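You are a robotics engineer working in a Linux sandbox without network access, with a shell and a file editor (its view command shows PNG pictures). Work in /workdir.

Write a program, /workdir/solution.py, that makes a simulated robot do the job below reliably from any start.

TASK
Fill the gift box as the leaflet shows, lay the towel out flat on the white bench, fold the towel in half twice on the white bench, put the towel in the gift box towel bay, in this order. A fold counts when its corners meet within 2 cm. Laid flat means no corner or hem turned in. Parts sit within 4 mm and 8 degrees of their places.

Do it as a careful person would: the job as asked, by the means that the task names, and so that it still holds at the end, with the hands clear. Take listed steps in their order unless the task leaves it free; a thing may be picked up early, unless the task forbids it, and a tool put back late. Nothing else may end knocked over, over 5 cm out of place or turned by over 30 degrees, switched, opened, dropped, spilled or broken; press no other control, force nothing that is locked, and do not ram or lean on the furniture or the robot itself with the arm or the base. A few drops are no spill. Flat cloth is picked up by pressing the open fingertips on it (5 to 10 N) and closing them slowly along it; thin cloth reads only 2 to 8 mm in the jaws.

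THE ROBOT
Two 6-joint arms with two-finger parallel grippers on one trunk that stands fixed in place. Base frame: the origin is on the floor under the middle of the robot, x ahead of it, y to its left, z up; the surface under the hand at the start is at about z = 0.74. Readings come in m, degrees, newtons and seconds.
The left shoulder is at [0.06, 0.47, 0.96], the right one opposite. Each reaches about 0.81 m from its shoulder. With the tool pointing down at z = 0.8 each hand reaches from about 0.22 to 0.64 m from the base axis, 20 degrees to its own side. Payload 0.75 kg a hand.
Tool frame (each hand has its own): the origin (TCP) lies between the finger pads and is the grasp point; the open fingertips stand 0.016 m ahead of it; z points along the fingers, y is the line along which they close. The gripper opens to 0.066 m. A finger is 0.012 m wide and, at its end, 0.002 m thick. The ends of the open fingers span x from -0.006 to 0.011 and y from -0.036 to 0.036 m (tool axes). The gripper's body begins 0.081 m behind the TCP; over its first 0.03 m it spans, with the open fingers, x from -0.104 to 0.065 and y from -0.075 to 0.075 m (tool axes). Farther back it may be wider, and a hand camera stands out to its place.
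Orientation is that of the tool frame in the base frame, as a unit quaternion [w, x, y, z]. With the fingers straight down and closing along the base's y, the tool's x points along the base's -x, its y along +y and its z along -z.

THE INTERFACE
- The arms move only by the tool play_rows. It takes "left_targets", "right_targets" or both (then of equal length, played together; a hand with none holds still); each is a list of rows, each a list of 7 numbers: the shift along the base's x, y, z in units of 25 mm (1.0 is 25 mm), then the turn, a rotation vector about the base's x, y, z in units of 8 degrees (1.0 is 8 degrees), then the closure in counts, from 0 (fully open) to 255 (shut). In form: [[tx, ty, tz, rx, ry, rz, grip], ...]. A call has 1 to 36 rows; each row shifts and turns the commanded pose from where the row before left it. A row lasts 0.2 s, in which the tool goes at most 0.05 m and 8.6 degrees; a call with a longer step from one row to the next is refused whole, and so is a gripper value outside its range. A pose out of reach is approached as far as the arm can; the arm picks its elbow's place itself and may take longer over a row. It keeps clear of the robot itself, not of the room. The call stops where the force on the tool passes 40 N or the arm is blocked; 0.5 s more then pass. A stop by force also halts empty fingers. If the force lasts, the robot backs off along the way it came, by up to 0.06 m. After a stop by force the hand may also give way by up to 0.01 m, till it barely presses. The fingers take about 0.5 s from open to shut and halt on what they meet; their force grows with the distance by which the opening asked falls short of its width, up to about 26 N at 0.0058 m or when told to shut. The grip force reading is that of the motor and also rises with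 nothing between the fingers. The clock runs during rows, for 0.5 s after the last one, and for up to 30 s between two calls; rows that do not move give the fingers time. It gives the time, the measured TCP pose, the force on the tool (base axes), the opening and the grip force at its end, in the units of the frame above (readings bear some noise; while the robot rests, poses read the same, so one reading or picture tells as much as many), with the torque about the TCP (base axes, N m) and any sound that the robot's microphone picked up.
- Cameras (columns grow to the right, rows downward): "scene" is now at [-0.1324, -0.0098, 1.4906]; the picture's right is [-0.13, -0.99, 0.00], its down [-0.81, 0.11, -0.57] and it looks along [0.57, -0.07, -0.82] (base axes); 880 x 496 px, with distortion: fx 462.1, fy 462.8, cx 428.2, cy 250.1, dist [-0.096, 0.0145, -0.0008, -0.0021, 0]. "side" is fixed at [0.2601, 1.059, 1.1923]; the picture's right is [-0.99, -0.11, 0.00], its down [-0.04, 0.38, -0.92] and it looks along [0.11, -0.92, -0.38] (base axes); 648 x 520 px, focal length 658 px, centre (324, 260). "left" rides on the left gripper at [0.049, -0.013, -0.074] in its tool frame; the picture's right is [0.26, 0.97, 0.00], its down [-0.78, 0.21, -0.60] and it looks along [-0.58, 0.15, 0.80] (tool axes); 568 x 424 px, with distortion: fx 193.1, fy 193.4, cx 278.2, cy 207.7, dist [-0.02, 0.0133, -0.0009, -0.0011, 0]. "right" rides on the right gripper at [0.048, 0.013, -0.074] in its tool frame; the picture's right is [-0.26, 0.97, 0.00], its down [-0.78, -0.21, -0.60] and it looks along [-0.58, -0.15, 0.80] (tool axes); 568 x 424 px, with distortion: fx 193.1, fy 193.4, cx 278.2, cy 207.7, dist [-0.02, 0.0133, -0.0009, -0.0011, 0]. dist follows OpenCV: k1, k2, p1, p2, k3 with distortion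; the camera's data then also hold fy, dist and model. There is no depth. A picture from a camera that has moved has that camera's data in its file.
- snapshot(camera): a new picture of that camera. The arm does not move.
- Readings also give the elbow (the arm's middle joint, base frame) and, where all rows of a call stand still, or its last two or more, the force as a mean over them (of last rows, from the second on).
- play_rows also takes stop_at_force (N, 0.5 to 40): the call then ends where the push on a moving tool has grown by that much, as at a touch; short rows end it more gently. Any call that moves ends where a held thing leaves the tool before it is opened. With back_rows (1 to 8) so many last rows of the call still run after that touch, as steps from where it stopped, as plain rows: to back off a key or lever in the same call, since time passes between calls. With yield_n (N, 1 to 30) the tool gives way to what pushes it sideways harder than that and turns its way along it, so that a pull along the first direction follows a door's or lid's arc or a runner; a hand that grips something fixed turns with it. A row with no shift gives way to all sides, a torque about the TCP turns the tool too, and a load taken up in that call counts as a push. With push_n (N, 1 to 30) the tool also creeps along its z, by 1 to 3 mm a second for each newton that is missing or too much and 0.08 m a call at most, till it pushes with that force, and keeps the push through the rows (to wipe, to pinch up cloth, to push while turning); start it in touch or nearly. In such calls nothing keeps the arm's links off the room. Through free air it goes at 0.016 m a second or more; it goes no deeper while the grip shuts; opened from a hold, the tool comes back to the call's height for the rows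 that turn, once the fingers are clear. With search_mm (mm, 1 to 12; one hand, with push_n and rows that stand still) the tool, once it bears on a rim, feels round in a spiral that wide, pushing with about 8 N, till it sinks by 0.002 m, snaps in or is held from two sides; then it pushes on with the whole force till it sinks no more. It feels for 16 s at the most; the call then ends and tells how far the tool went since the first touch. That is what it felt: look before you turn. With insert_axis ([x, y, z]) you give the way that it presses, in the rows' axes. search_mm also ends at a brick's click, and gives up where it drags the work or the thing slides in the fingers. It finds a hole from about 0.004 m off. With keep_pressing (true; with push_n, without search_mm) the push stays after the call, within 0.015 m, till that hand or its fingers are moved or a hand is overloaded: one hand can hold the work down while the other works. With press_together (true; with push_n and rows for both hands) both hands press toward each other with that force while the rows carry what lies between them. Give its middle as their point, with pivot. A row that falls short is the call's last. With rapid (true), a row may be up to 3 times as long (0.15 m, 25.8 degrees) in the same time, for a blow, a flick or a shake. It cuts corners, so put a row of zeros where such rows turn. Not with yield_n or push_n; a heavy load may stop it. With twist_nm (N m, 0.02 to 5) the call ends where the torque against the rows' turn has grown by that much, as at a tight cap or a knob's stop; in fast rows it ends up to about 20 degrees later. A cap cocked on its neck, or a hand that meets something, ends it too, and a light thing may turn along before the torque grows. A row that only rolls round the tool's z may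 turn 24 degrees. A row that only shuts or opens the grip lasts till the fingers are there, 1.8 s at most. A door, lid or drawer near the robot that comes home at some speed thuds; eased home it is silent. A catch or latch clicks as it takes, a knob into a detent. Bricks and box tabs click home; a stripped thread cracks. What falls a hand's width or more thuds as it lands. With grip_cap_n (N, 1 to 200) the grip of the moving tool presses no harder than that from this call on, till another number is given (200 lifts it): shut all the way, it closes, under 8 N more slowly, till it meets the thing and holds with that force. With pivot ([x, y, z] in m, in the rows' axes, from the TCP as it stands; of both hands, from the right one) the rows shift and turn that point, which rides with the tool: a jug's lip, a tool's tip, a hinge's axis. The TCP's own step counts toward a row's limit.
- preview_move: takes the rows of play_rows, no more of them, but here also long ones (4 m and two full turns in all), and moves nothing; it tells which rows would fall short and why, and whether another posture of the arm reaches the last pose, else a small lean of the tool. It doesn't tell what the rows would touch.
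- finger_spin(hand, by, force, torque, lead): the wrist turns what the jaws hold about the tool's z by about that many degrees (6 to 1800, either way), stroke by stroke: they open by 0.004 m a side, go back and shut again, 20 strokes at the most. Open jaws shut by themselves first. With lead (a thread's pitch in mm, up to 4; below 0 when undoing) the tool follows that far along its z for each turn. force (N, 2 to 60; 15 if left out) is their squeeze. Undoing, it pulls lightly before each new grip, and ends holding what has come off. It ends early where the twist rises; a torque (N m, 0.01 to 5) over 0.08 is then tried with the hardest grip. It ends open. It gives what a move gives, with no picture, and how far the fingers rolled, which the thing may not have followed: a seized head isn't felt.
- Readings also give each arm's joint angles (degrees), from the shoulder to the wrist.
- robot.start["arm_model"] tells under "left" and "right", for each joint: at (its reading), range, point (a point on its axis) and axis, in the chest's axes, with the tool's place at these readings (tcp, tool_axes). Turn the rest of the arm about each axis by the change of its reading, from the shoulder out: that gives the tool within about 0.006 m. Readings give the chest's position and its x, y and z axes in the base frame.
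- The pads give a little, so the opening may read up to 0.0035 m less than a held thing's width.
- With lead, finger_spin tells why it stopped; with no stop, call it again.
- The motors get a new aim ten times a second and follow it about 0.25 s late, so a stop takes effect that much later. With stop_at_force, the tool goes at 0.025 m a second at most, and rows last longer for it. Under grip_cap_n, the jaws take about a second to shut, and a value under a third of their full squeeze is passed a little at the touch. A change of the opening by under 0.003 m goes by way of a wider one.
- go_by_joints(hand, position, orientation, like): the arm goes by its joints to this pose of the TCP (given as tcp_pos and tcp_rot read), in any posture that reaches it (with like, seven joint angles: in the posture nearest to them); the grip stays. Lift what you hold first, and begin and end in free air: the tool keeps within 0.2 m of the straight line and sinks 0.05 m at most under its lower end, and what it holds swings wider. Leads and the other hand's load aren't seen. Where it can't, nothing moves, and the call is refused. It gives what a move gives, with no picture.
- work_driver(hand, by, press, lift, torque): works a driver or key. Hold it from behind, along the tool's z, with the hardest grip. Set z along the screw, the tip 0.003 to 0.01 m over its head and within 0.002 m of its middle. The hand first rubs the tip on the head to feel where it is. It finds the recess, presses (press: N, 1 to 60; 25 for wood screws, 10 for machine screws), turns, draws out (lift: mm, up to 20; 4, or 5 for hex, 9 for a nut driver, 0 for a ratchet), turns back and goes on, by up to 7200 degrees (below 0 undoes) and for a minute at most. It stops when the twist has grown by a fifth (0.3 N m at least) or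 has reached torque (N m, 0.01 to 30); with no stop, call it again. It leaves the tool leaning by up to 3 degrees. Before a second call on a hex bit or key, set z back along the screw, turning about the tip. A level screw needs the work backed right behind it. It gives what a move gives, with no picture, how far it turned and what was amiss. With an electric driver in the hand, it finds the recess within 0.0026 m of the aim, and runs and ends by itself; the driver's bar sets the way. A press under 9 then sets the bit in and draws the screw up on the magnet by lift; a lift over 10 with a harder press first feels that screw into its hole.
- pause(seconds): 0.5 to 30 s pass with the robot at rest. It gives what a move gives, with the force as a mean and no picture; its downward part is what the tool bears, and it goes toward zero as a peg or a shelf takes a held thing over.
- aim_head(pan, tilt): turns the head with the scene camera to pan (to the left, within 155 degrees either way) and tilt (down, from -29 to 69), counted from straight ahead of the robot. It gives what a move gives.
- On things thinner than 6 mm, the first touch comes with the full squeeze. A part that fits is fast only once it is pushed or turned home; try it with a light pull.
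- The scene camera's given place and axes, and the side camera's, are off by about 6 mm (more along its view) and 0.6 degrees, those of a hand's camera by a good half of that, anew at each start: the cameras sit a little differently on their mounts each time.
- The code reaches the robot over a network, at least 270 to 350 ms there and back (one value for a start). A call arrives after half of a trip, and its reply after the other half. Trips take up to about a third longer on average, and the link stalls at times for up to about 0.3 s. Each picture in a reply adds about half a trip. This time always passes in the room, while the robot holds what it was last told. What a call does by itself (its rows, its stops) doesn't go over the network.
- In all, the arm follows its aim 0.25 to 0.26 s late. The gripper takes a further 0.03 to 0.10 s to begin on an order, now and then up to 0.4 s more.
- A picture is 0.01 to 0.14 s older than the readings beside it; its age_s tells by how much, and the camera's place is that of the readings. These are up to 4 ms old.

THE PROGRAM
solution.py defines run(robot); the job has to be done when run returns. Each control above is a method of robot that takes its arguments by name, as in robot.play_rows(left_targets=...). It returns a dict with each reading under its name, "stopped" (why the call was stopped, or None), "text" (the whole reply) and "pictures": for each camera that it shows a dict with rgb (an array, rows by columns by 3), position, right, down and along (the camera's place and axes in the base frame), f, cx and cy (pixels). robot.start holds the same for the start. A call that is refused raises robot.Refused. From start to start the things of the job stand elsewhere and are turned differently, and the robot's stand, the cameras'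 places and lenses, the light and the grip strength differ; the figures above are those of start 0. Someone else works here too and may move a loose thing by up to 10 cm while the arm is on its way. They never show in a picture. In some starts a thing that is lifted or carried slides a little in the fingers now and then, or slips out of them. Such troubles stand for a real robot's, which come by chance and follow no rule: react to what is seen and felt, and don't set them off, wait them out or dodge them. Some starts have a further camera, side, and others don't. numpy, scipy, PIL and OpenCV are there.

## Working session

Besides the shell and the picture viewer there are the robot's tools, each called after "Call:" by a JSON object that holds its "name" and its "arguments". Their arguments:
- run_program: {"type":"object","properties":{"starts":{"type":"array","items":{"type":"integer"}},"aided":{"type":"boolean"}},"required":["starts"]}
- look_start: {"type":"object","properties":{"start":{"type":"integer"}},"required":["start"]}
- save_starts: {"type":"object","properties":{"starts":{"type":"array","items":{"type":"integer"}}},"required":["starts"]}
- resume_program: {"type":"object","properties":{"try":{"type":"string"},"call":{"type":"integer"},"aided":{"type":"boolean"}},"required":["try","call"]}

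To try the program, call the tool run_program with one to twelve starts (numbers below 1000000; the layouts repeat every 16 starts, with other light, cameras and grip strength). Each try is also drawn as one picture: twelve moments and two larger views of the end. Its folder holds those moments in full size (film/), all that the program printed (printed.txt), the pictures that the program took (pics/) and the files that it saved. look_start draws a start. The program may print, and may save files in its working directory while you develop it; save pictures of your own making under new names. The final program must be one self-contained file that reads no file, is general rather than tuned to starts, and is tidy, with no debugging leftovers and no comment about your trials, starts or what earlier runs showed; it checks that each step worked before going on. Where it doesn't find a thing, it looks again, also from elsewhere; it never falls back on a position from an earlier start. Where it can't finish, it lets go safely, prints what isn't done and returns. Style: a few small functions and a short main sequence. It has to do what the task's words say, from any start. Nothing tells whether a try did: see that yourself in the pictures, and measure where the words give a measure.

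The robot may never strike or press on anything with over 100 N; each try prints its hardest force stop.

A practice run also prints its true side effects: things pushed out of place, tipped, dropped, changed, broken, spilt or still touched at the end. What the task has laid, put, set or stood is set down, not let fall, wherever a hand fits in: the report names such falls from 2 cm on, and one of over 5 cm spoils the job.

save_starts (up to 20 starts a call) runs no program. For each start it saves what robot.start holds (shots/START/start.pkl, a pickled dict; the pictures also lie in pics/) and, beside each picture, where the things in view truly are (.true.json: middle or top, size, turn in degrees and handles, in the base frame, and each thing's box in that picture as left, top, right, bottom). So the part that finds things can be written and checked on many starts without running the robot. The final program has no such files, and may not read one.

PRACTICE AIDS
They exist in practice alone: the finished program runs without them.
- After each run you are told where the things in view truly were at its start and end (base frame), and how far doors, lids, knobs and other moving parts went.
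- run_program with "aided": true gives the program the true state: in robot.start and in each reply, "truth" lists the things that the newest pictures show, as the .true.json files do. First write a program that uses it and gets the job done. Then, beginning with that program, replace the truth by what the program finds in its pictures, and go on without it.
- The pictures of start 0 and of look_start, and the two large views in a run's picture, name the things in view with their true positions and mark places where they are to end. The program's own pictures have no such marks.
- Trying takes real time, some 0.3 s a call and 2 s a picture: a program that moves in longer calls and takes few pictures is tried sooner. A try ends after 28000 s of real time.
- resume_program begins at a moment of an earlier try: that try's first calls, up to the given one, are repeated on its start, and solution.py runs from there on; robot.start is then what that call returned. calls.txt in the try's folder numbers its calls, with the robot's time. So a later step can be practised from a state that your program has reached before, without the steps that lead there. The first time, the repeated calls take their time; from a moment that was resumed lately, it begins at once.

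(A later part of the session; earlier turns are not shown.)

```bash
cd /workdir; cat dev/t28.py; cat src/30_things.py
```

```text
from lib import *
import built
G=pickle.load(open('grips.pkl','rb')); VV={}
def traced(view,kind,frame):
    points,tangents,outward=part_outline(kind,frame.local(view.eye)); placed=frame.place(points)
    edges,_,good=find_edges(view,part_image(view,kind),(placed,tangents@frame.axes.T,outward@frame.axes.T),5,fingers_before(view,kind),0.025)
    on=view.eye+view.rays(edges)*np.linalg.norm(placed-view.eye,axis=1,keepdims=True)
    return frame.local(on)[good],tangents[good],outward[good]
M=np.array(list(itertools.product(np.arange(-24,24.1,1.5),np.arange(-0.02,0.0051,0.001))))
def follow(view,pose,held,kind,outline):
    now=pose.carry(held); pivot=now.place([0,0,kind.held_at]); frames=[]
    for sw,sl in M:
        t=turned(sw*pose.axes[:,1]); frames.append(Frame(pivot+t@(now.origin-pivot)+sl*UP,t@now.axes))
    s=edge_scores(view,*outline_in(view,outline,frames)).mean(1); z=np.argmin(np.abs(M[:,0])+1000*np.abs(M[:,1]))
    k=np.argmax(s-0.003*np.abs(M[:,0])-4*np.abs(M[:,1])); far=(np.abs(M[:,0]-M[k,0])>5)|(np.abs(M[:,1]-M[k,1])>0.004)
    return M[k],s[z],s[k],s[far].max()
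for g in G:
    if len(g['ns'])<2: continue
    if g['run'] not in VV: VV={g['run']:views(g['run'])}
    V=VV[g['run']]; k=K[g['kind']]; v=V[g['grip']]; h=v.camera
    f=level_frame(np.array(v.truth[k.name]['centre'])); f=search_part(v,k,f,0.012,0.0015,v.robot_mask)[0]; f=fit_part(v,k,f,(0.002,0.002,0.003,1,1,1e-3),v.robot_mask)[0]
    held=centred(k,v.pose[h].relate(f)); v=V[g['ns'][0]]; pose=v.pose[h]
    f=fit_part(v,k,pose.carry(held),(0.002,0.001,0.002,1,1,1e-3),fingers_before(v,k))[0]; held=pose.relate(f); o=traced(v,k,f)
    def rel(v):
        t=v.truth[k.name]; return v.pose[h].local(np.array(t['centre'])), (t.get('tilt') or 0)-np.degrees(np.arccos(v.pose[h].carry(held).axes[2,2]))
    out=[]
    for n in g['ns'][1:][-3:]:
        m,s0,s1,s2=follow(V[n],V[n].pose[h],held,k,o); d=(rel(V[n])[0]-rel(v)[0])*1000
        out.append((f'{m[0]:.0f}°{m[1]*1000:.0f}mm {s0:.2f}/{s1:.2f}/{s2:.2f} [true dx{d[0]:.0f} dz{d[2]:.0f}]', abs(m[0])+abs(m[1])*1000>0 or s0<0.6 or s2>s1-0.1))
    if any(b for _,b in out): print(g['run'][2:],k.name[:6],len(o[0]),' | '.join(a for a,b in out if b))
# ---------------------------------------------------------------- finding the box and the parts

@dataclass
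class Frame:
    """Where a rigid thing is: the middle of its underside, and its axes as columns."""
    origin: np.ndarray
    axes: np.ndarray

    def place(self, points):
        return self.origin + np.asarray(points, float) @ self.axes.T

    def local(self, points):
        return (points - self.origin) @ self.axes

    def carry(self, frame):
        """A frame given in this one's axes, in the base's."""
        return Frame(self.place(frame.origin), self.axes @ frame.axes)

    def relate(self, frame):
        """A frame given in the base's axes, in this one's."""
        return Frame(self.local(frame.origin), self.axes.T @ frame.axes)

    def moved(self, x):
        """Shifted by x[:3] and turned by x[3:] degrees, both in its own axes."""
        return Frame(self.place(x[:3]), self.axes @ turned(x[3:]))

    @property
    def heading(self):
        return bearing(self.axes[:, 0])


def level_frame(xy, heading=0.0, z=BENCH):
    return Frame(at(xy, z), rot("z", heading))


def ring(count, start=0.0, end=2 * math.pi):
    angles = start + (end - start) * (np.arange(count) + 0.5) / count
    return np.stack([np.cos(angles), np.sin(angles), 0 * angles], 1)


def box_outline(eye):
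    """The box's edges between dark and light as seen from `eye`: points, tangents, ways to the light side."""
    points, outward = [], []
    for kind in LEAFLET:
        points.append(at(kind.pocket, INSERT_TOP) + (kind.radius + POCKET_PLAY) * ring(24))
        outward.append(ring(24))
    a, b = BOX_HALF[0] - BOX_WALL, BOX_HALF[1] - BOX_WALL
    for x0, x1, y, floor, light in ((-BOX_HALF[0], *BOX_HALF, 0.0, 1), (-a, DIVIDER[0], b, BOX_FLOOR, -1),
                                    (DIVIDER[1], a, b, INSERT_TOP, -1)):
        corners = np.array([(x0, -y), (x1, -y), (x1, y), (x0, y), (x0, -y)])
        for p, q in zip(corners, corners[1:]):
            normal = light * np.cross(unit(at(q - p, 0)), UP)
            z = floor if (eye[:2] - p) @ normal[:2] > 0 else BOX_HEIGHT
            points.append(at(p, z) + np.linspace(0.08, 0.92, 16)[:, None] * at(q - p, 0))
            outward.append(np.tile(normal, (16, 1)))
    outward = np.vstack(outward)
    return np.vstack(points), np.cross(outward, UP), outward


def part_outline(kind, eye):
    """A part's silhouette and the rims of its sections as seen from `eye`, in its own axes."""
    facing, pieces = math.atan2(eye[1], eye[0]), []
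    for number, (radius, low, high) in enumerate(kind.sections):
        half = math.acos(min(radius / max(length(eye[:2]), 1e-6), 1.0))
        for side in ring(2, facing - 2 * half, facing + 2 * half):
            heights = np.linspace(low + 0.003, high - 0.002, round((high - low) / 0.006))
            pieces += [(radius * side + z * UP, UP, side) for z in heights]
        if number == 0:
            near = ring(14, facing - half, facing + half)
            pieces += [((radius - FOOT_ROUNDING) * n + low * UP, np.cross(n, UP), n - UP) for n in near]
        arc = math.pi if number == len(kind.sections) - 1 else 1.8
        rim = ring(round(radius * 500 * arc), facing - arc, facing + arc)
        pieces += [(radius * n + high * UP, np.cross(n, UP), n) for n in rim]
    return tuple(np.array(column) for column in zip(*pieces))


def part_hull(kind, frame, margin=0.0):
    return frame.place(np.vstack([(radius + margin) * ring(12) + z * UP
                                  for radius, low, high in kind.sections for z in (low, high + margin)]))


def block_hull(frame, half, height, margin=0.0):
    x, y = half[0] + margin, half[1] + margin
    return frame.place(list(itertools.product((-x, x), (-y, y), (0, height + margin))))


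def fit_frame(view, image, guess, outline, spread, reaches, hidden, least):
    """Refines a frame by its outline(eye); returns it, the share of the outline found, and the edges."""
    @functools.lru_cache(1)
    def laid_out(x0):
        return outline(guess.moved(np.array(x0)).local(view.eye))

    def outline_at(x, x0):
        frame, (points, tangents, outward) = guess.moved(x), laid_out(tuple(x0))
        return frame.place(points), tangents @ frame.axes.T, outward @ frame.axes.T

    x, share, (points, pixels, normals) = fit_outline(view, image, outline_at, spread, reaches, hidden, least)
    frame = guess.moved(x)
    return frame, share, (frame.local(points), pixels, normals)


def fit_box(view, guess, spread, reaches, hidden=False):
    return fit_frame(view, view.colours[..., 1], guess, box_outline, spread, reaches, view.robot_mask | hidden, 0.1)


def part_image(view, kind):
    """The picture in which a part's edges are sought: its colours, and how like the part's they are."""
    shades = np.sqrt(np.maximum(view.colours, 0))
    return shades if kind.colour is None else np.dstack([shades, 0.12 * view.likeness(kind.colour)])


def fit_part(view, kind, guess, spread, hidden=False, reaches=(4, 3, 2, 2)):
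    return fit_frame(view, part_image(view, kind), guess, functools.partial(part_outline, kind), spread, reaches,
                     hidden | np.zeros(view.rgb.shape[:2], bool), 0.02)


def outline_in(view, outline, frames):
    """Where an outline falls in the picture at each of these frames, and its normals there."""
    points, tangents, outward = outline
    origins, axes = np.array([f.origin for f in frames]), np.array([f.axes.T for f in frames])
    return image_normals(view, origins[:, None] + points @ axes, tangents @ axes, outward @ axes)


def edge_scores(view, pixels, normals):
    """From 0 to 1, how plainly a sharp edge runs through each of these pixels."""
    shades = np.sqrt(np.maximum(view.colours, 0))
    across = np.stack([view.sample(shades, pixels + k * normals) for k in (-3, -1, 1, 3)])
    step = np.linalg.norm(across[2] - across[1], axis=-1)
    ramp = np.linalg.norm(across[3] - across[0], axis=-1)
    return np.clip(np.minimum(step, 1.7 * step - 0.45 * ramp) / 0.05, 0, 1)


def part_scores(view, kind, frames, hidden=False):
    """How well a part's outline and colour show at each of these frames, from 0 to 1."""
    pixels, normals = outline_in(view, part_outline(kind, frames[len(frames) // 2].local(view.eye)), frames)
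    score = edge_scores(view, pixels, normals)
    if kind.colour is None:
        score *= view.sample(view.hsv[..., 1] < 0.16, pixels - 3 * normals)
    else:
        like = view.likeness(kind.colour)
        inside, outside = view.sample(like, pixels - 2 * normals), view.sample(like, pixels + 2 * normals)
        score = 0.4 * score + 0.6 * inside * (1 - 0.6 * outside)
    seen = view.sample(hidden | np.zeros(view.rgb.shape[:2], bool), pixels, 1.0) == 0
    return (score * seen).sum(1) / np.maximum(seen.sum(1), 0.6 * seen.shape[1])


def search_part(view, kind, guess, reach, step, hidden=False):
    """The best of the places around `guess`, shifted level, and its score."""
    shifts = np.arange(-reach, reach + step / 2, step)
    frames = [Frame(guess.origin + [x, y, 0], guess.axes) for x in shifts for y in shifts]
    scores = part_scores(view, kind, frames, hidden)
    return frames[int(np.argmax(scores))], float(scores.max())


class Plan:
    """A grid on the bench as seen from above: rows run along x, columns along y."""
    CELL, CORNER, SHAPE = 0.0025, np.array([0.12, -0.78]), (330, 624)

    @classmethod
    def cells(cls, xy):
        """As picture coordinates: column, row."""
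        return ((np.asarray(xy)[..., :2] - cls.CORNER) / cls.CELL)[..., ::-1]

    @classmethod
    def places(cls, cells):
        return cls.CORNER + np.asarray(cells, float)[..., ::-1] * cls.CELL

    @classmethod
    def grid(cls):
        return cls.places(np.stack(np.meshgrid(np.arange(cls.SHAPE[1]), np.arange(cls.SHAPE[0])), -1))

    @classmethod
    def of(cls, view, image, z=BENCH):
        """The image as it would lie on the level z."""
        return view.sample(image, view.project(np.dstack([cls.grid(), np.full(cls.SHAPE, z)])))

    @classmethod
    def area(cls, points):
        """The mask of these points' convex hull."""
        mask = np.zeros(cls.SHAPE, np.uint8)
        cv2.fillConvexPoly(mask, cv2.convexHull(cls.cells(points).round().astype(np.int32)), 1)
        return mask > 0


def find_box(view, hidden=False):
    """The box anywhere on the bench, or None."""
    red = Plan.of(view, view.likeness(BOX_COLOUR), BENCH + 0.8 * BOX_HEIGHT)
    red = cv2.resize(red, None, fx=0.5, fy=0.5, interpolation=cv2.INTER_AREA)
    offsets = (np.stack(np.meshgrid(np.arange(-48, 49), np.arange(-48, 49), indexing="ij"), -1)) * 2 * Plan.CELL
    found = []
    for heading in range(0, 360, 5):
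        x, y = np.moveaxis(offsets @ rot("z", heading)[:2, :2], -1, 0)
        depth = np.minimum(BOX_HALF[0] - np.abs(x), BOX_HALF[1] - np.abs(y))
        walls = (np.abs(depth) < 0.008) | ((depth > 0) & (np.abs(x - np.mean(DIVIDER)) < 0.008))
        match = cv2.filter2D(red, -1, np.where(walls, 1.0, -0.15 * (depth > 0)).astype(np.float32),
                             borderType=cv2.BORDER_CONSTANT)
        _, score, _, cell = cv2.minMaxLoc(match)
        found.append((score, heading, Plan.places(2 * np.array(cell) + 0.5)))
    fits = [fit_box(view, level_frame(xy, heading), (0.01, 0.01, 0.004, 0.4, 0.4, 4), (6, 4, 3, 2), hidden)
            for _, heading, xy in sorted(found, key=lambda f: -f[0])[:3]]
    best = max(fits, key=lambda fit: fit[1])
    return best if best[1] > 0.55 else None


def bench_mask(view):
    """The part of the plan that is the white bench, with whatever stands on it."""
    hsv = Plan.of(view, view.hsv)
    pale = opened((hsv[..., 2] > 0.62) & (hsv[..., 1] < 0.11), 2)
    middle = Plan.area(np.array([(0.3, -0.15), (0.3, 0.2), (0.6, 0.2), (0.6, -0.15)]))
    return Plan.area(Plan.places(pixels_of(max(blobs(pale), key=lambda part: (part & middle).sum()))))


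def bright_discs(view, radius, z):
    """For each place of the plan, how much a pale disc on the level z stands out there on all sides."""
    grey = cv2.GaussianBlur(Plan.of(view, view.colours.min(2), z), (0, 0), 0.8)
    total = np.zeros(Plan.SHAPE, np.float32)
    for way in ring(20)[:, :2] / Plan.CELL:
        inside, outside = (np.roll(grey, np.round(r * way).astype(int), (0, 1)) for r in (radius - 0.005, radius + 0.005))
        total += np.clip((inside - outside) / 0.05, -1, 1) * (inside > 0.6) / 20
    return total


def part_candidates(view, kind, allowed):
    """Places of the plan where a part may be: patches of its colour, or for a white one, its bright lid."""
    if kind.colour is None:
        evidence = bright_discs(view, kind.radius, BENCH + kind.height) * allowed
    else:
        evidence = cv2.GaussianBlur(Plan.of(view, view.likeness(kind.colour), BENCH + kind.height / 2) * allowed,
                                    (0, 0), 5)
    for _ in range(5):
        _, peak, _, cell = cv2.minMaxLoc(evidence)
        if peak < 0.1:
            return
        cv2.circle(evidence, cell, 16, 0, -1)
        yield Plan.places(cell)


def find_standing(view, kind, allowed, hidden=False):
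    """An upright part anywhere in the allowed part of the plan: its frame and score."""
    found = [search_part(view, kind, level_frame(xy), 0.021 if kind.colour else 0.006, 0.003, hidden)
             for xy in part_candidates(view, kind, allowed)]
    if not found:
        return None, 0.0
    return search_part(view, kind, max(found, key=lambda f: f[1])[0], 0.003, 0.001, hidden)


def fit_rectangle(evidence, half):
    """The level frame of the rectangle of this size that holds the most evidence in the plan, and its mean there."""
    coarse = cv2.resize(evidence.astype(np.float32), None, fx=0.5, fy=0.5, interpolation=cv2.INTER_AREA)
    span = np.arange(-round(length(half) / Plan.CELL / 2) - 3, round(length(half) / Plan.CELL / 2) + 4)
    offsets, found = np.stack(np.meshgrid(span, span, indexing="ij"), -1) * 2 * Plan.CELL, []
    for heading in range(-90, 90, 2):
        depth = (half - np.abs(offsets @ rot("z", heading)[:2, :2])).min(2)
        shape = np.clip(0.5 + depth / 0.02, 0, 1).astype(np.float32)
        _, score, _, cell = cv2.minMaxLoc(cv2.filter2D(coarse, -1, shape / shape.sum(), borderType=cv2.BORDER_CONSTANT))
        found.append((score, heading, Plan.places(2 * np.array(cell) + 0.5)))
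    score, heading, xy = max(found, key=lambda f: f[0])
    return level_frame(xy, heading), score


def find_tray(view):
    """The towel's tray, or None."""
    orange = view.likeness(TRAY_COLOUR)
    unknown = view.robot_mask | grown(view.likeness(TOWEL_COLOUR) > 0.3, 2)
    frame, score = fit_rectangle(Plan.of(view, (2 * orange - 1) * ~unknown, BENCH + TRAY_HEIGHT / 2), TRAY_HALF)
    return frame if score > 0.15 else None
```

```bash
cd /workdir; cat src/00_head.py src/05_job.py src/40_robot.py src/45_bench.py
```

```text
"""Fills the gift box, lays the towel flat, folds it twice and puts it in the box's towel bay."""
import functools
import itertools
import math
from dataclasses import dataclass

import cv2
import numpy as np
from scipy.optimize import least_squares
from scipy.spatial.transform import Rotation

# ---------------------------------------------------------------- the things of the job

BENCH = 0.74
BOX_HALF, BOX_HEIGHT, BOX_WALL = (0.165, 0.133), 0.036, 0.0035
BOX_FLOOR, INSERT_TOP, DIVIDER = 0.005, 0.024, (0.0215, 0.026)
BAY_MIDDLE = np.array([-0.07, 0.0, BOX_FLOOR])
TRAY_HALF, TRAY_HEIGHT = (0.135, 0.105), 0.022
TOWEL_LENGTH, TOWEL_WIDTH, LAYER = 0.432, 0.25, 0.0028
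BOX_COLOUR, TRAY_COLOUR, TOWEL_COLOUR = (1, 14, 0.38), (34, 7, 0.45), (186, 18, 0.22)


@dataclass(frozen=True)
class Kind:
    """A part: its colour, its sections (radius, from, to), the height it is held at and its pocket in the box."""
    name: str
    colour: tuple
    sections: tuple
    held_at: float
    pocket: tuple

    @property
    def radius(self):
        return self.sections[0][0]

    @property
    def height(self):
        return self.sections[-1][2]


BOTTLE = ((0.015, 0.0, 0.058), (0.0105, 0.066, 0.082))
LEAFLET = (  # in the leaflet's order; pockets in the box's axes, x from the towel bay toward the pockets
    Kind("body wash bottle", (131, 25, 0.22), BOTTLE, 0.052, (0.130, 0.031)),
    Kind("shampoo bottle", (212, 12, 0.36), BOTTLE, 0.052, (0.130, 0.093)),
    Kind("bath oil bottle", (46, 7, 0.40), BOTTLE, 0.052, (0.130, -0.093)),
    Kind("lotion bottle", (341, 11, 0.20), BOTTLE, 0.052, (0.130, -0.031)),
    Kind("candle tin", (25, 5.5, 0.50), ((0.023, 0.0, 0.042),), 0.034, (0.062, -0.085)),
    Kind("hand cream jar", None, ((0.021, 0.0, 0.046),), 0.036, (0.062, 0.0)),
    Kind("bath salt jar", (261, 20, 0.25), ((0.021, 0.0, 0.052),), 0.042, (0.062, 0.085)),
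)
POCKET_DEPTH, POCKET_PLAY, FOOT_ROUNDING = INSERT_TOP - BOX_FLOOR, 0.001, 0.0017


class Trouble(Exception):
    """A step could not be done."""


# ---------------------------------------------------------------- moving the robot

FULL_GAP, FINGERTIP, PAD_MIDDLE = 0.066, 0.016, 0.003
GRIPPER_BODY = np.array([*itertools.product((-0.04, 0.04), (-0.075, 0.075), [-0.081]), (0.066, 0, -0.07), (-0.104, 0, -0.081)])
PARKED = {"left": Frame(np.array([0.25, 0.62, 1.02]), tool(30)), "right": Frame(np.array([0.24, -0.66, 1.02]), tool(-30))}


class Arm:
    """One arm: its last readings, and the errors of its joints' zeros and of its camera's mount."""

    def __init__(self, hand, reply):
        self.hand, self.closure = hand, 0
        self.offsets, self.mount, self.aim = np.zeros(6), np.zeros(6), None
        self.read(reply)

    def read(self, reply):
        w, x, y, z = reply[self.hand + "_tcp_rot"]
        self.reading = Frame(np.array(reply[self.hand + "_tcp_pos"]), Rotation.from_quat([x, y, z, w]).as_matrix())
        self.joints = np.delete(reply[self.hand + "_joint angles"], 2)
        self.gap, self.force = reply[self.hand + "_finger_gap"], np.array(reply[self.hand + "_force"])

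    def corrected(self, read, joints, mount=np.zeros(6)):
        """Where a frame that rides on the gripper truly is."""
        (p, r), (true_p, true_r) = forward(self.hand, joints), forward(self.hand, joints + self.offsets)
        return Frame(true_p + true_r @ (r.T @ (read.origin - p) + mount[:3]), true_r @ turned(mount[3:]) @ r.T @ read.axes)

    @property
    def pose(self):
        return self.corrected(self.reading, self.joints)

    def solve(self, pose):
        return inverse(self.hand, pose.origin, pose.axes)

    def reaches(self, pose, margin=0.0):
        """Whether the joints allow this pose, and the gripper's body keeps off the robot's own platform."""
        x, _, z = pose.place(GRIPPER_BODY).T
        if np.any((x < np.where(z < 0.835, 0.18, 0.148) + 0.002 * margin) & (z < 0.9)):
            return False
        return joint_margin(self.hand, pose.origin, pose.axes) > margin

    def azimuth(self, position):
        return bearing(position[:2] - shoulder(self.hand)[:2])

    def between(self, a, b, share):
        """A pose on the straight way from a to b; a wide turn goes the way that the wrist allows."""
        if length(turn_between(a.axes, b.axes)) > 100:
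            middle = Frame((a.origin + b.origin) / 2, forward(self.hand, (self.solve(a) + self.solve(b)) / 2)[1])
            a, b, share = (a, middle, 2 * share) if share < 0.5 else (middle, b, 2 * share - 1)
        return Frame(a.origin + share * (b.origin - a.origin), turned(share * turn_between(a.axes, b.axes)) @ a.axes)

    def softness(self, q):
        """Degrees by which each joint sags under the arm's weight, and by which friction lets it trail."""
        position, axes = forward(self.hand, q)
        reach = length((position - 0.15 * axes[:, 2] - shoulder(self.hand))[:2])
        return (np.array([0, 3.1 * reach - 0.33, 0.5, 0, 0.15, 0]),
                np.array([0.27, 0.27 + 1.1 * reach, 0.4, 0.1, 0.12, 0.25]))

    def aims(self, poses):
        """The joint aims from here through these poses, each led by the sag and the friction to be overcome."""
        rest = self.solve(self.pose) - self.offsets
        sag, band = self.softness(rest)
        lead = 0 * band if self.aim is None else np.clip(self.aim + sag - rest, -band - 0.3, band + 0.3)
        aims = [rest + lead - sag]
        for pose in poses:
            q = self.solve(pose) - self.offsets
            sag, band = self.softness(q)
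            moves = np.abs(q - rest) > 0.05
            lead, rest = np.where(moves, band * np.sign(q - rest), lead), np.where(moves, q, rest)
            aims.append(q + lead - sag)
        return aims

    def arc(self, start, goal):
        """Poses from start to goal with every joint turning evenly."""
        return [Frame(*forward(self.hand, q)) for q in np.linspace(self.solve(start), self.solve(goal), 13)]


def rows_through(poses, closures):
    return [[*((b.origin - a.origin) / 0.025).tolist(), *(turn_between(a.axes, b.axes) / 8).tolist(), int(closure)]
            for a, b, closure in zip(poses, poses[1:], closures)]


def fingertips(arm):
    return arm.pose.place([PAD_MIDDLE, 0, FINGERTIP])


def with_fingertips(tips, axes):
    return Frame(tips - axes @ [PAD_MIDDLE, 0, FINGERTIP], axes)


def reaching(arm, tips, axes):
    """The fingertips at `tips` with these axes, leaned away from the shoulder no more than the reach asks."""
    hinge = rot("z", arm.azimuth(tips) - 90)[:, 0]
    poses = (with_fingertips(tips, turned(lean * hinge) @ axes) for lean in range(0, 121, 3))
    return next((pose for pose in poses if arm.reaches(pose, 2.5)), with_fingertips(tips, axes))


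def raised(arm, z):
    """The tool where it is, with the fingertips no lower than z."""
    return reaching(arm, at(fingertips(arm), max(fingertips(arm)[2], z)), arm.pose.axes)


def shifted(pose, shift):
    return Frame(pose.origin + shift, pose.axes)


def at_height(pose, z):
    return Frame(at(pose.origin, z), pose.axes)


def closure_for(gap):
    return round(255 * (1 - min(max(gap / FULL_GAP, 0), 1)))


class Robot:
    """The robot in true coordinates."""

    def __init__(self, controls):
        self.controls = controls
        self.arms = {hand: Arm(hand, controls.start) for hand in SIDE}
        self.left, self.right = self.arms["left"], self.arms["right"]
        self.head_error = np.zeros(6)

    def other(self, arm):
        return self.left if arm is self.right else self.right

    def call(self, control, **arguments):
        reply = getattr(self.controls, control)(**arguments)
        for arm in self.arms.values():
            arm.read(reply)
        return reply["stopped"]

    def move(self, ways, speed=0.17, turn_rate=32.0, settle=0, gap=None, may_stop=False, **options):
        """Takes each arm through its list of poses, all in step. With `gap`, the fingers go there on the way."""
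        ways = {arm: [arm.pose] + list(way) for arm, way in ways.items()}
        spans = np.max([[max(length(b.origin - a.origin) / speed, length(turn_between(a.axes, b.axes)) / turn_rate, 1e-3)
                         for a, b in zip(way, way[1:])] for way in ways.values()], axis=0)
        steps = np.minimum(np.arange(1, math.ceil(spans.sum() / 0.2) + 2), 2)
        clock = np.cumsum(np.minimum(steps, steps[::-1]), dtype=float)
        marks = np.interp(clock / clock[-1] * spans.sum(), np.r_[0, np.cumsum(spans)], np.arange(len(spans) + 1))
        marks = np.r_[marks, [marks[-1]] * settle]
        plans = {}
        for arm, way in ways.items():
            legs = np.minimum(marks.astype(int), len(spans) - 1)
            poses = [arm.between(way[leg], way[leg + 1], mark - leg) for leg, mark in zip(legs, marks)]
            if not all(arm.reaches(pose, -2.4) for pose in poses[len(poses) // 4:]):
                raise Trouble(f"a pose is out of the {arm.hand} arm's reach")
            goal = arm.closure if gap is None else closure_for(gap)
            plans[arm] = arm.aims(poses), np.linspace(arm.closure, goal, len(poses) + 1)[1:].round()
        stopped = self.play(plans, **options)
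        if stopped and not may_stop:
            raise Trouble(f"the move was stopped ({stopped})")
        return stopped

    def swing(self, goals, level=BENCH, **options):
        """Lifts the fingertips to the level, and takes the arms to these poses with every joint turning evenly."""
        self.move({arm: arm.arc(raised(arm, level), goal) for arm, goal in goals.items()}, **options)

    def play(self, plans, **options):
        rows = {arm: rows_through([Frame(*forward(arm.hand, q)) for q in aims], closures)
                for arm, (aims, closures) in plans.items()}
        count = len(next(iter(rows.values())))
        for first in range(0, count, 36):
            stopped = self.call("play_rows", **{arm.hand + "_targets": r[first:first + 36] for arm, r in rows.items()},
                                **options)
            last = min(first + 36, count)
            for arm, (aims, closures) in plans.items():
                arm.closure, arm.aim = closures[last - 1], arm.solve(arm.reading) if stopped else aims[last]
            if stopped:
                return stopped
        return None

    def grip(self, arms, gap, rows=1, **options):
        """Takes the fingers of these arms to a gap, over so many rows."""
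        goal, targets = closure_for(gap), {}
        for arm in arms:
            closures = np.linspace(arm.closure, goal, rows + 1)[1:].round()
            targets[arm.hand + "_targets"] = [[0, 0, 0, 0, 0, 0, int(c)] for c in (*closures, goal)]
            arm.closure = goal
        return self.call("play_rows", **targets, **options)

    def settle_at(self, goals, tolerance=0.001, tries=4, **options):
        """Brings the arms to these poses as nearly as their friction allows."""
        for _ in range(tries):
            ways = {arm: [goal] for arm, goal in goals.items() if length(goal.origin - arm.pose.origin) > tolerance}
            if not ways:
                return
            self.move(ways, speed=0.06, **options)

    def travel(self, arm, goal, level, **options):
        """Up to the level, across, and down to the goal."""
        here = arm.pose
        way = [at_height(pose, max(level, pose.origin[2])) for pose in (here, goal)]
        self.move({arm: way + [goal]}, **options)

    def park(self, *arms):
        """Takes the arms up and out of the scene camera's view."""
        goals = {arm: PARKED[arm.hand] for arm in arms or self.arms.values()
                 if length(arm.pose.origin - PARKED[arm.hand].origin) > 0.03}
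        if goals:
            self.swing(goals, BENCH + 0.125, speed=0.2)

    def look(self, camera):
        view = View(self.controls.snapshot(camera=camera)["pictures"][camera])
        view.camera, view.joints = camera, self.arms[camera].joints if camera in self.arms else None
        return self.aligned(view)

    def aligned(self, view):
        """Gives the view its camera's true place, as far as that is known."""
        if view.camera in self.arms:
            arm = self.arms[view.camera]
            camera = arm.corrected(Frame(*view.given), view.joints, arm.mount)
        else:
            camera = Frame(*view.given).moved(self.head_error)
        view.eye, view.axes = camera.origin, camera.axes
        return view


def gripper_points(hand, gap):
    """Points on the gripper's underside and flanks, in tool axes."""
    points = []
    for back in (0, 0.008, 0.018, 0.03, 0.042, 0.055, 0.07, 0.085):
        for x in (-0.003 - 0.15 * back, 0.003, 0.008 + 0.2 * back):
            for y in np.linspace(gap / 2, gap / 2 + min(0.002 + 0.43 * back, 0.035), 3):
                points += [(x, y, FINGERTIP - back), (x, -y, FINGERTIP - back)]
    points += itertools.product(np.linspace(-0.04, 0.04, 5), np.linspace(-0.075, 0.075, 9), [-0.081])
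    points += itertools.product((-0.104, -0.08, -0.06), (-0.025, 0, 0.025), [-0.081])
    points += itertools.product((0.038, 0.052, 0.066), -0.013 * SIDE[hand] + np.array([-0.015, 0, 0.015]), (-0.07, -0.09))
    return np.array(points)


# ---------------------------------------------------------------- what is on the bench

FINGER_EDGES = (  # of the right hand's open fingers as its camera sees them, in mm: from, to, outward
    ((-1.8, 33, 16), (-5.8, 33, -25), (-1, -1, 0)), ((7.5, 35, 16), (13.4, 47, -12), (1, 1, 0)),
    ((-2, 33, 16.4), (7.5, 33, 16.4), (0, -1, 1)), ((-0.9, -33, 16), (-9.3, -33, -25), (-1, 1, 0)),
    ((7.8, -35, 16), (13.5, -47, -12), (1, -1, 0)), ((-2, -33, 15.2), (7.5, -33, 15.2), (0, 1, 1)))
HEAD = {"pan": 0, "tilt": 46}


class Bench:
    """Where things were last seen."""

    def __init__(self):
        self.view = self.box = self.tray = self.tray_home = self.front = self.in_hand = None
        self.area = self.towel = np.zeros(Plan.SHAPE, bool)
        self.parts, self.packed = {}, set()

    def pocket(self, kind):
        return Frame(self.box.place(at(kind.pocket, BOX_FLOOR)), self.box.axes)

    def standing(self):
        return {**self.parts, **{kind: self.pocket(kind) for kind in self.packed}}

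    def tray_area(self):
        return Plan.area(block_hull(self.tray, TRAY_HALF, 0)) if self.tray else np.zeros(Plan.SHAPE, bool)

    def hulls(self, without=None):
        return [part_hull(kind, frame, 0.002) for kind, frame in self.standing().items() if kind != without]

    def heights(self, without=None, towel=True):
        """The height above the bench of whatever stands at each place of the plan."""
        heights = np.maximum(TRAY_HEIGHT * self.tray_area(), 0.085 * towel * self.towel).astype(np.float32)
        x, y, _ = np.moveaxis(self.box.local(np.dstack([Plan.grid(), np.full(Plan.SHAPE, BENCH)])), -1, 0)
        depth = np.minimum(BOX_HALF[0] - np.abs(x), BOX_HALF[1] - np.abs(y))
        wall = (depth < 0.005) | (np.abs(x - np.mean(DIVIDER)) < 0.003)
        box = np.where(wall, BOX_HEIGHT, np.where(x > DIVIDER[1], INSERT_TOP, BOX_FLOOR))
        heights = np.where(depth > -0.001, box, heights).astype(np.float32)
        for kind, frame in self.standing().items():
            if kind != without:
                hull = part_hull(kind, frame)
                heights[Plan.area(hull)] = hull[:, 2].max() - BENCH
        return heights


class Obstacles:
    """A height map, widened by several margins."""
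    MARGINS = (1, 3, 5, 8)

    def __init__(self, heights):
        self.maps = [BENCH + cv2.dilate(heights, disc(margin)) for margin in self.MARGINS]

    def tops(self, points, grade):
        column, row = np.clip(Plan.cells(points).round().astype(int), 0, np.array(Plan.SHAPE[::-1]) - 1).T
        return self.maps[grade][row, column]

    def room(self, points, headroom=0.002):
        """By how many of the margins these points keep clear: 0 if they don't."""
        return sum(bool(np.all(points[:, 2] - self.tops(points, grade) > headroom)) for grade in range(len(self.maps)))

    def level(self, arm, start, goal, points):
        """The least height of the TCP at which these points of the tool pass over all on the way."""
        lifts = []
        for share in np.linspace(0, 1, 25):
            pose = at_height(arm.between(start, goal, share), 0.0)
            placed = pose.place(points)
            lifts.append((self.tops(placed, -1) - placed[:, 2]).max())
        return max(lifts) + 0.014


def towel_area(view, bench, height):
    """The part of the plan that the towel covers, if its outline lies at this height."""
    teal = (Plan.of(view, view.likeness(TOWEL_COLOUR), BENCH + height) > 0.5) & grown(bench.area, 30)
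    parts = blobs(closed(opened(teal, 1), 2), 600)
    return parts[0] if parts else np.zeros(Plan.SHAPE, bool)


def survey(robot, bench):
    """Looks over the bench for the box, the tray, the towel and the parts; returns the view."""
    robot.park()
    view = bench.view = robot.look("scene")
    found = find_box(view, view.covered_by(*(part_hull(kind, bench.pocket(kind), 0.003) for kind in bench.packed)))
    if found is None:
        raise Trouble("the gift box is not to be seen")
    bench.box = level_frame(found[0].origin, found[0].heading)
    bench.area = bench_mask(view)
    bench.front = Plan.grid()[bench.area & (np.abs(Plan.grid()[..., 1]) < 0.1)][:, 0].min()
    bench.tray, bench.towel = find_tray(view) or bench.tray, towel_area(view, bench, 0.02)
    allowed = bench.area & (Plan.grid()[..., 0] < bench.front + 0.56) & ~Plan.area(block_hull(bench.box, BOX_HALF, 0))
    bench.parts = {}
    for kind in sorted(set(LEAFLET) - bench.packed, key=lambda kind: (kind.colour is None, kind.name)):
        hidden = view.covered_by(*bench.hulls()) if kind.colour is None else False
        frame, score = find_standing(view, kind, allowed & ~grown(bench.tray_area(), 4) if kind.name == "candle tin" else allowed, hidden)
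        if score > (0.5 if kind.colour else 0.68):
            bench.parts[kind] = frame
    return view


def finger_shift(arm, view):
    """How far the hand's camera sits from where it is given, judged by the open fingers; None if unclear."""
    pose, pieces = arm.pose, []
    for line in np.array(FINGER_EDGES, float) * [0.001, -0.001 * SIDE[arm.hand], 0.001]:
        for share in np.linspace(0.2, 0.85, 12 if length(line[1] - line[0]) > 0.02 else 4):
            pieces.append((line[0] + share * (line[1] - line[0]), unit(line[1] - line[0]), unit(line[2])))
    outline, image = tuple(np.array(column) for column in zip(*pieces)), np.sqrt(np.clip(view.colours.max(2), 0, 0.5))
    frame, share, _ = fit_frame(view, image, pose, lambda eye: outline, (0.003,) * 3 + (1e-4,) * 3, (14, 10, 6, 3, 2),
                                np.zeros(image.shape), 0.04)
    return arm.mount[:3] - pose.local(frame.origin) if share > 0.7 else None


def viewing_poses(arm, bench):
    """Poses in varied postures from which the hand's camera sees the box and, from the left, the parts."""
    middle = bench.box.origin
    if arm.hand == "right":
        ways = [(middle[:2] + shift, turn, lean, z) for shift, turn, lean, z in (
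            ((-0.08, -0.05), -35, 5, 0.93), ((-0.02, 0.05), 55, 10, 0.9), ((-0.06, 0.12), -70, -5, 0.9))]
        ways.append(((0.36, -0.04), -95, 20, 0.9))
    else:
        ways = [((0.52, 0.1), -65, 20, 0.9), ((0.33, -0.05), 0, 10, 0.9), ((0.32, 0.16), 0, 10, 0.97)]
    poses = [Frame(at(xy, z), tool(arm.azimuth(np.array(xy)) + turn, lean)) for xy, turn, lean, z in ways]
    return [pose for pose in poses if arm.reaches(pose)]


def adjust(robot, sightings, things, fingers):
    """Finds the errors of joints and cameras, and the things' places, that best explain all the sightings."""
    spread = np.concatenate([[0.005] * 3 + [0.5] * 3] + [[1.5] * 6 + [0.003] * 3 + [0.3] * 3] * 2 + [[0.02, 0.02, 3]] * len(things))
    first = dict(things)

    def misses(x):
        robot.head_error, robot.left.offsets, robot.left.mount, robot.right.offsets, robot.right.mount = (
            (x * spread)[:30].reshape(5, 6))
        for name, (dx, dy, turn) in zip(first, (x * spread)[30:].reshape(-1, 3)):
            things[name] = level_frame(first[name].origin[:2] + (dx, dy), first[name].heading + turn * (name == "box"))
        terms = [x] + [(arm.mount[:3] - shift) / 0.0008 for arm, shift in fingers.items()]
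        for view, seen in sightings:
            robot.aligned(view)
            for name, (points, pixels, normals) in seen.items():
                miss = ((view.project(things[name].place(points)) - pixels) * normals).sum(1)
                terms.append(np.arcsinh(miss / 0.5) * min(1.0, math.sqrt(80 / len(miss))))
        return np.concatenate(terms)

    return float(np.median(np.abs(misses(least_squares(misses, np.zeros(len(spread)), max_nfev=25).x))))


def calibrate(robot, bench):
    """Brings both arms and the three cameras into agreement by looking at the box and the parts from each."""
    views, fingers = [survey(robot, bench)], {}
    for arm in (robot.right, robot.left):
        shifts = []
        for pose in viewing_poses(arm, bench):
            robot.travel(arm, pose, BENCH + 0.16, settle=1, gap=FULL_GAP)
            views.append(robot.look(arm.hand))
            shifts += [shift for shift in [finger_shift(arm, views[-1])] if shift is not None]
        if shifts:
            fingers[arm] = np.median(shifts, axis=0)
            arm.mount = np.r_[fingers[arm], 0, 0, 0]
        robot.park(arm)
    things = {"box": bench.box, **bench.parts}
    survey(robot, bench)
    if length(bench.box.origin - things["box"].origin) > 0.004 or abs(wrap(bench.box.heading - things["box"].heading)) > 1.5:
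        raise Trouble("the gift box was moved while it was looked at")
    things = {name: frame for name, frame in things.items()
              if name == "box" or name in bench.parts and length(bench.parts[name].origin - frame.origin) < 0.004}
    for rough in (True, False):
        sightings = [(view, things_in(robot.aligned(view), things, rough)) for view in views]
        miss = adjust(robot, sightings, things, fingers)
    telling = [view.camera for view, seen in sightings if "box" in seen or len(seen) > 1]
    if miss > 0.8 or min(map(telling.count, SIDE)) < 2:
        raise Trouble("the cameras' views do not agree")
    bench.box = things.pop("box")
    survey(robot, bench)


def things_in(view, things, rough):
    """The edges of the box and of the coloured parts in this view; they are sought more widely while `rough`."""
    hulls = {name: part_hull(name, frame, 0.008 if rough else 0.003) for name, frame in things.items() if name != "box"}
    hidden, seen = view.covered_by(*hulls.values()), {}
    _, share, edges = fit_box(view, things["box"], (0.01, 0.01, 0.01, 2, 2, 2), (14, 14, 10, 7, 4, 3, 2)[0 if rough else 3:], hidden)
    if share > 0.6 and len(edges[0]) > 60:
        seen["box"] = edges
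    for kind in hulls:
        away = length(things[kind].origin - view.eye)
        if kind.colour and (away < 0.36 or view.camera == "scene"):
            nearer = [hull for other, hull in hulls.items() if length(things[other].origin - view.eye) < away and not rough]
            hidden = view.robot_mask | view.covered_by(*nearer)
            guess, score = search_part(view, kind, things[kind], *((0.04, 0.0025) if rough else (0.006, 0.0015)), hidden)
            _, share, edges = fit_part(view, kind, guess, (0.002,) * 3 + (2 if rough else 0.5,) * 3, hidden)
            if score > 0.55 and share > 0.55 and len(edges[0]) > 25:
                seen[kind] = edges
    return seen
```

```bash
cd /workdir; cat src/10_geometry.py src/20_view.py src/90_main.py dev/e_all.py dev/mk.sh
```

```text
# ---------------------------------------------------------------- geometry of the arms

SIDE = {"left": 1.0, "right": -1.0}
UPPER_ARM, UPPER_ARM_BEND, FOREARM, WRIST_TO_TCP = 0.30594, 11.31, 0.3, 0.2
JOINT_RANGE = np.array([[-170, 170], [-95, 67.5], [14, 168], [-160, 160], [-98, 120], [-168, 168]])
FLANGE = np.array([[0, 0, 1.0], [0, 1, 0], [-1, 0, 0]])
UP = np.array([0, 0, 1.0])


def rot(axis, degrees):
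    c, s = math.cos(math.radians(degrees)), math.sin(math.radians(degrees))
    if axis == "x":
        return np.array([[1, 0, 0], [0, c, -s], [0, s, c]])
    if axis == "y":
        return np.array([[c, 0, s], [0, 1, 0], [-s, 0, c]])
    return np.array([[c, -s, 0], [s, c, 0], [0, 0, 1]])


def turned(rotvec_degrees):
    return cv2.Rodrigues(np.radians(np.asarray(rotvec_degrees, float)))[0]


def turn_between(a, b):
    """The rotation vector, in degrees and base axes, that takes orientation a to b."""
    return np.degrees(Rotation.from_matrix(b @ a.T).as_rotvec())


def unit(v):
    return v / np.maximum(np.linalg.norm(v, axis=-1, keepdims=True), 1e-12)


def length(v):
    return float(np.linalg.norm(v))


def bearing(v):
    return math.degrees(math.atan2(v[1], v[0]))


def wrap(degrees, period=360):
    return (degrees + period / 2) % period - period / 2


def at(xy, z):
    return np.array([xy[0], xy[1], z], float)


def tool(heading, lean=0.0, roll=0.0):
    """Fingers down, leaning toward `heading`; with no roll they close level and across it."""
    return rot("z", heading) @ rot("y", -lean) @ np.diag([-1.0, 1, -1]) @ rot("z", roll)


def shoulder(hand):
    return np.array([0.06, 0.47 * SIDE[hand], 0.96])


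def forward(hand, q):
    """The tool's position and orientation at the six joint angles q."""
    mirror = -SIDE[hand]
    waist = rot("z", mirror * q[0])
    elbow = shoulder(hand) + UPPER_ARM * (waist @ rot("y", q[1] + UPPER_ARM_BEND))[:, 2]
    forearm = waist @ rot("y", q[1] + q[2] - 90)
    flange = forearm @ rot("x", mirror * q[3]) @ rot("y", q[4]) @ rot("x", mirror * q[5])
    return elbow + FOREARM * forearm[:, 0] + WRIST_TO_TCP * flange[:, 0], flange @ FLANGE


def inverse(hand, position, orientation):
    """The joint angles for a tool pose; a pose too far away gives the stretched arm."""
    mirror = -SIDE[hand]
    wrist = position - WRIST_TO_TCP * orientation[:, 2] - shoulder(hand)
    span = min(length(wrist), UPPER_ARM + FOREARM - 1e-6)
    at_shoulder = math.acos((UPPER_ARM ** 2 + span ** 2 - FOREARM ** 2) / (2 * UPPER_ARM * span))
    at_elbow = math.acos((UPPER_ARM ** 2 + FOREARM ** 2 - span ** 2) / (2 * UPPER_ARM * FOREARM))
    lift = math.degrees(math.atan2(length(wrist[:2]), wrist[2]) - at_shoulder) - UPPER_ARM_BEND
    elbow = 180 - math.degrees(at_elbow) + UPPER_ARM_BEND
    w = (rot("z", bearing(wrist)) @ rot("y", lift + elbow - 90)).T @ orientation @ FLANGE.T
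    twist, roll = bearing((-w[2, 0], w[1, 0])), bearing((w[0, 2], w[0, 1]))
    bend = math.degrees(math.acos(max(-1.0, min(1.0, w[0, 0]))))
    if abs(twist) > 90:
        twist, bend, roll = wrap(twist + 180), -bend, wrap(roll + 180)
    return np.array([mirror * bearing(wrist), lift, elbow, mirror * twist, bend, mirror * roll])


def joint_margin(hand, position, orientation):
    """Degrees left to the nearest joint limit; below zero, the pose is out of reach."""
    q = inverse(hand, position, orientation)
    return min((q - JOINT_RANGE[:, 0]).min(), (JOINT_RANGE[:, 1] - q).min())


# ---------------------------------------------------------------- pictures

class View:
    """A picture with its camera; `axes` holds the picture's right, down and viewing direction as columns."""

    def __init__(self, picture):
        self.rgb = np.asarray(picture["rgb"])
        self.eye = np.array(picture["position"], float)
        self.axes = np.array([picture["right"], picture["down"], picture["along"]], float).T
        self.given = (self.eye, self.axes)
        self.lens = np.array([[picture["f"], 0, picture["cx"]],
                              [0, picture.get("fy", picture["f"]), picture["cy"]], [0, 0, 1.0]])
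        self.dist = np.array(picture.get("dist", np.zeros(5)), float)

    def project(self, points):
        c = (np.asarray(points, float) - self.eye) @ self.axes
        depth = np.maximum(c[..., 2], 1e-3)
        x, y = c[..., 0] / depth, c[..., 1] / depth
        k1, k2, p1, p2, _ = self.dist
        r2 = np.minimum(x * x + y * y, 4.0)
        gain = 1 + k1 * r2 + k2 * r2 * r2
        u = x * gain + 2 * p1 * x * y + p2 * (r2 + 2 * x * x)
        v = y * gain + p1 * (r2 + 2 * y * y) + 2 * p2 * x * y
        return np.stack([self.lens[0, 0] * u + self.lens[0, 2], self.lens[1, 1] * v + self.lens[1, 2]], -1)

    def rays(self, pixels):
        flat = cv2.undistortPoints(np.asarray(pixels, float).reshape(-1, 1, 2), self.lens, self.dist)[:, 0]
        return unit(np.c_[flat, np.ones(len(flat))] @ self.axes.T).reshape(np.shape(pixels)[:-1] + (3,))

    def on_level(self, pixels, z):
        rays = self.rays(pixels)
        return self.eye + rays * ((z - self.eye[2]) / np.minimum(rays[..., 2:], -1e-3))

    def sample(self, image, pixels, outside=0.0):
        """The image's values at these pixels, interpolated."""
        flat = np.clip(np.asarray(pixels, np.float32).reshape(-1, 2), -9, 9999)
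        grid = np.pad(flat, ((0, -len(flat) % 1024), (0, 0))).reshape(-1, 1024, 2)
        values = cv2.remap(image.astype(np.float32, copy=False), grid, None, cv2.INTER_LINEAR,
                           borderValue=(outside,) * 4)
        return values.reshape((-1,) + image.shape[2:])[:len(flat)].reshape(np.shape(pixels)[:-1] + image.shape[2:])

    def covered_by(self, *bodies):
        """The mask of what the convex hulls of these point sets hide."""
        mask = np.zeros(self.rgb.shape[:2], np.uint8)
        for points in bodies:
            ahead = points[(points - self.eye) @ self.axes[:, 2] > 0.01]
            if len(ahead) > 2:
                hull = cv2.convexHull(np.clip(self.project(ahead), -3000, 3000).round().astype(np.int32))
                cv2.fillConvexPoly(mask, hull, 1)
        return mask > 0

    def colours(self):
        """The smoothed picture, balanced so that the lit bench is 1 in each channel."""
        smooth = cv2.GaussianBlur(self.rgb.astype(np.float32), (0, 0), 0.7)
        pixels = smooth[::3, ::3].reshape(-1, 3)
        plain = pixels[pixels.min(1) > 0.68 * pixels.max(1)]
        level = plain.min(1)
        white = np.median(plain[level >= np.percentile(level, 80)], axis=0) if len(plain) else smooth.max((0, 1))
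        return smooth / np.maximum(white, 1).astype(np.float32)

    def hsv(self):
        return cv2.cvtColor(cv2.GaussianBlur(self.colours, (0, 0), 0.6), cv2.COLOR_RGB2HSV)

    def likeness(self, colour):
        """From 0 to 1, how much each pixel has the colour (hue, hue tolerance, least saturation)."""
        hue, tolerance, saturation = colour
        h, s, v = np.moveaxis(self.hsv, -1, 0)
        return (np.clip(2 - 2 * np.abs(wrap(h - hue)) / (1.33 * tolerance), 0, 1)
                * np.clip(2.5 * s / saturation - 2, 0, 1) * np.clip((s * v - 0.04) / 0.03, 0, 1))

    def robot_mask(self):
        """The robot's own black parts."""
        dark = (self.hsv[..., 2] < 0.36) & (self.hsv[..., 1] * self.hsv[..., 2] < 0.06)
        return grown(opened(dark, 3), 2)


def disc(radius):
    return cv2.getStructuringElement(cv2.MORPH_ELLIPSE, (2 * radius + 1,) * 2)


def grown(mask, radius):
    return cv2.dilate(mask.astype(np.uint8), disc(radius)) > 0


def opened(mask, radius):
    return cv2.morphologyEx(mask.astype(np.uint8), cv2.MORPH_OPEN, disc(radius)) > 0


def closed(mask, radius):
    return cv2.morphologyEx(mask.astype(np.uint8), cv2.MORPH_CLOSE, disc(radius)) > 0


def blobs(mask, least=1):
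    """The mask's connected parts, the largest first."""
    count, labels, stats, _ = cv2.connectedComponentsWithStats(mask.astype(np.uint8))
    order = sorted(range(1, count), key=lambda k: -stats[k, cv2.CC_STAT_AREA])
    return [labels == k for k in order[:12] if stats[k, cv2.CC_STAT_AREA] >= least]


def pixels_of(mask):
    return np.argwhere(mask)[:, ::-1].astype(float)


def image_normals(view, points, tangents, outward):
    """Where outline points fall in the picture, and the outline's outward normals there."""
    pixels = view.project(points)
    normals = unit((view.project(points + 1e-4 * tangents) - pixels)[..., ::-1] * [-1, 1])
    sign = np.sign(((view.project(points + 1e-4 * outward) - pixels) * normals).sum(-1, keepdims=True))
    return pixels, normals * sign


def find_edges(view, image, outline, reach, hidden, least):
    """Looks across a model outline for edges: in a grey image brighter outside, in a colour image of any kind.

    Returns the edge pixels, their normals and which of them are trustworthy."""
    pixels, normals = image_normals(view, *outline)
    steps = np.arange(-reach - 1.5, reach + 1.6, 0.5)
    profile = view.sample(image, pixels[:, None] + steps[:, None] * normals[:, None], np.nan)
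    rise = profile[:, 4:] - profile[:, :-4]
    rise = np.nan_to_num(np.linalg.norm(rise, axis=2) if rise.ndim == 3 else rise)
    steps, rows = steps[2:-2], np.arange(len(pixels))
    peak = 1 + np.argmax((rise * np.exp(-0.5 * (steps / reach) ** 2))[:, 1:-1], 1)
    before, best, after = rise[rows, peak - 1], rise[rows, peak], rise[rows, peak + 1]
    shift = np.clip(0.5 * (before - after) / np.minimum(before - 2 * best + after, -1e-6), -1, 1)
    edges = pixels + (steps[peak] + 0.5 * shift)[:, None] * normals
    good = (best > least) & np.isfinite(profile.reshape(len(pixels), -1)).all(1)
    return edges, normals, good & (view.sample(hidden, edges, 1.0) + view.sample(hidden, pixels, 1.0) == 0)


def fit_outline(view, image, outline_at, spread, reaches, hidden, least):
    """Fits the parameters of outline_at(x, x0) to the edges; `spread` is their prior about zero.

    The outline is laid out at x0 and carried along to x. Returns x, the share of the visible outline
    that lies on an edge, and the edges found (index, pixel, normal)."""
    x, spread = np.zeros(len(spread)), np.asarray(spread, float)
    for reach in reaches:
        start = x.copy()
        edges, normals, good = find_edges(view, image, outline_at(x, start), reach, hidden, least)

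        def misses(y):
            return ((view.project(outline_at(y, start)[0][good]) - edges[good]) * normals[good]).sum(1)

        for _ in range(3):
            miss = misses(x)
            slopes = np.stack([(misses(x + step) - miss) / 0.01 for step in 0.01 * np.diag(spread)], 1)
            weight = 1 / (1 + (4 * miss / reach) ** 2)
            x = x - spread * np.linalg.solve((slopes.T * weight) @ slopes + np.eye(len(x)),
                                             slopes.T @ (weight * miss) + x / spread)
    on_edge = np.flatnonzero(good)[np.abs(misses(x)) < 1.0]
    points = outline_at(x, start)[0]
    visible = np.count_nonzero(view.sample(hidden, view.project(points), 1.0) == 0)
    return x, len(on_edge) / max(visible, 12), (points[on_edge], edges[on_edge], normals[on_edge])


# ---------------------------------------------------------------- the job

def lower_towel(robot, bench):
    """Puts the towel down with the hand that holds it highest; the other hand lets go and gets out of the way."""
    arm = max(robot.arms.values(), key=lambda arm: (arm.closure == 255, holds_cloth(arm), fingertips(arm)[2]))
    if arm.closure == 255 and fingertips(arm)[2] > BENCH + 0.05:
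        robot.grip([robot.other(arm)], FULL_GAP)
        robot.park(robot.other(arm))
        put_down(robot, bench, arm)


def free_hands(robot, bench):
    """Sets down whatever the hands hold, and opens them."""
    try:
        (return_part if bench.in_hand else lower_towel)(robot, bench)
    except (Trouble, robot.controls.Refused) as trouble:
        print("While freeing the hands:", trouble)
    bench.in_hand = None
    for arm in robot.arms.values():
        if arm.closure == 255:
            robot.grip([arm], min(arm.gap + 0.02, FULL_GAP))


def attempt(step, robot, bench, *arguments):
    """Runs a step; if it goes wrong, says why, frees the hands and returns False."""
    try:
        step(robot, bench, *arguments)
        return True
    except (Trouble, robot.controls.Refused) as trouble:
        print(f"{step.__name__.replace('_', ' ')}: {trouble}")
        print(_tb.format_exc()[-500:] if not isinstance(trouble, Trouble) else "", robot.controls.n)  # DEBUG
        free_hands(robot, bench)
        return False


def insist(step, robot, bench, *arguments, tries=5):
    """Runs a step till it works, with a new look over the bench after each failure."""
    for _ in range(tries):
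        if attempt(step, robot, bench, *arguments):
            return
        attempt(survey, robot, bench)
    raise Trouble(f"gave up on the step '{step.__name__.replace('_', ' ')}'")


def pack_towel(robot, bench, done=0):
    """Takes the towel through its steps and looks after each; one that spoils it has them begun anew."""
    steps, failed = (spread_towel, fold_lengthwise, fold_across, stow_towel), False
    for _ in range(8):
        insist(survey, robot, bench)
        checkpoint(robot, bench, f"done{done}_{robot.controls.n}", done)  # DEBUG
        if done == len(steps) and towel_in_bay(bench):
            return
        corners = towel_corners(bench.view, done - 1) if 0 < done < len(steps) else None
        done = done if corners else 0
        print("STEP", steps[done].__name__)  # DEBUG
        if attempt(steps[done], robot, bench, corners):
            done, failed = done + 1, False
        else:
            done, failed = 0 if failed else done, True
    raise Trouble("gave up on the towel")


def return_tray(robot, bench):
    if bench.tray_home:
        slide_tray(robot, bench, bench.tray_home, 0.02)


def do_job(robot, bench):
    robot.call("aim_head", **HEAD)
    insist(calibrate, robot, bench)
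    checkpoint(robot, bench, "cal")  # DEBUG
    for kind in LEAFLET:
        insist(pack_part, robot, bench, kind, tries=3)
        checkpoint(robot, bench, f"p{len(bench.packed)}")  # DEBUG
    pack_towel(robot, bench)
    insist(return_tray, robot, bench)


def run(controls):
    do_job(Robot(controls), Bench())
QUIET = True
def experiment(robot, bench, extra):
    do_job(robot, bench)
    print('FINAL', pairs(tw(robot)), [part_truth(k)[1:] for k in LEAFLET])
#!/bin/bash
# mk.sh exp [ck]
cd /workdir; cat dev/cloth0.py dev/$1.py > dev/_exp.py; python3 build.py dev/_exp.py $2
```

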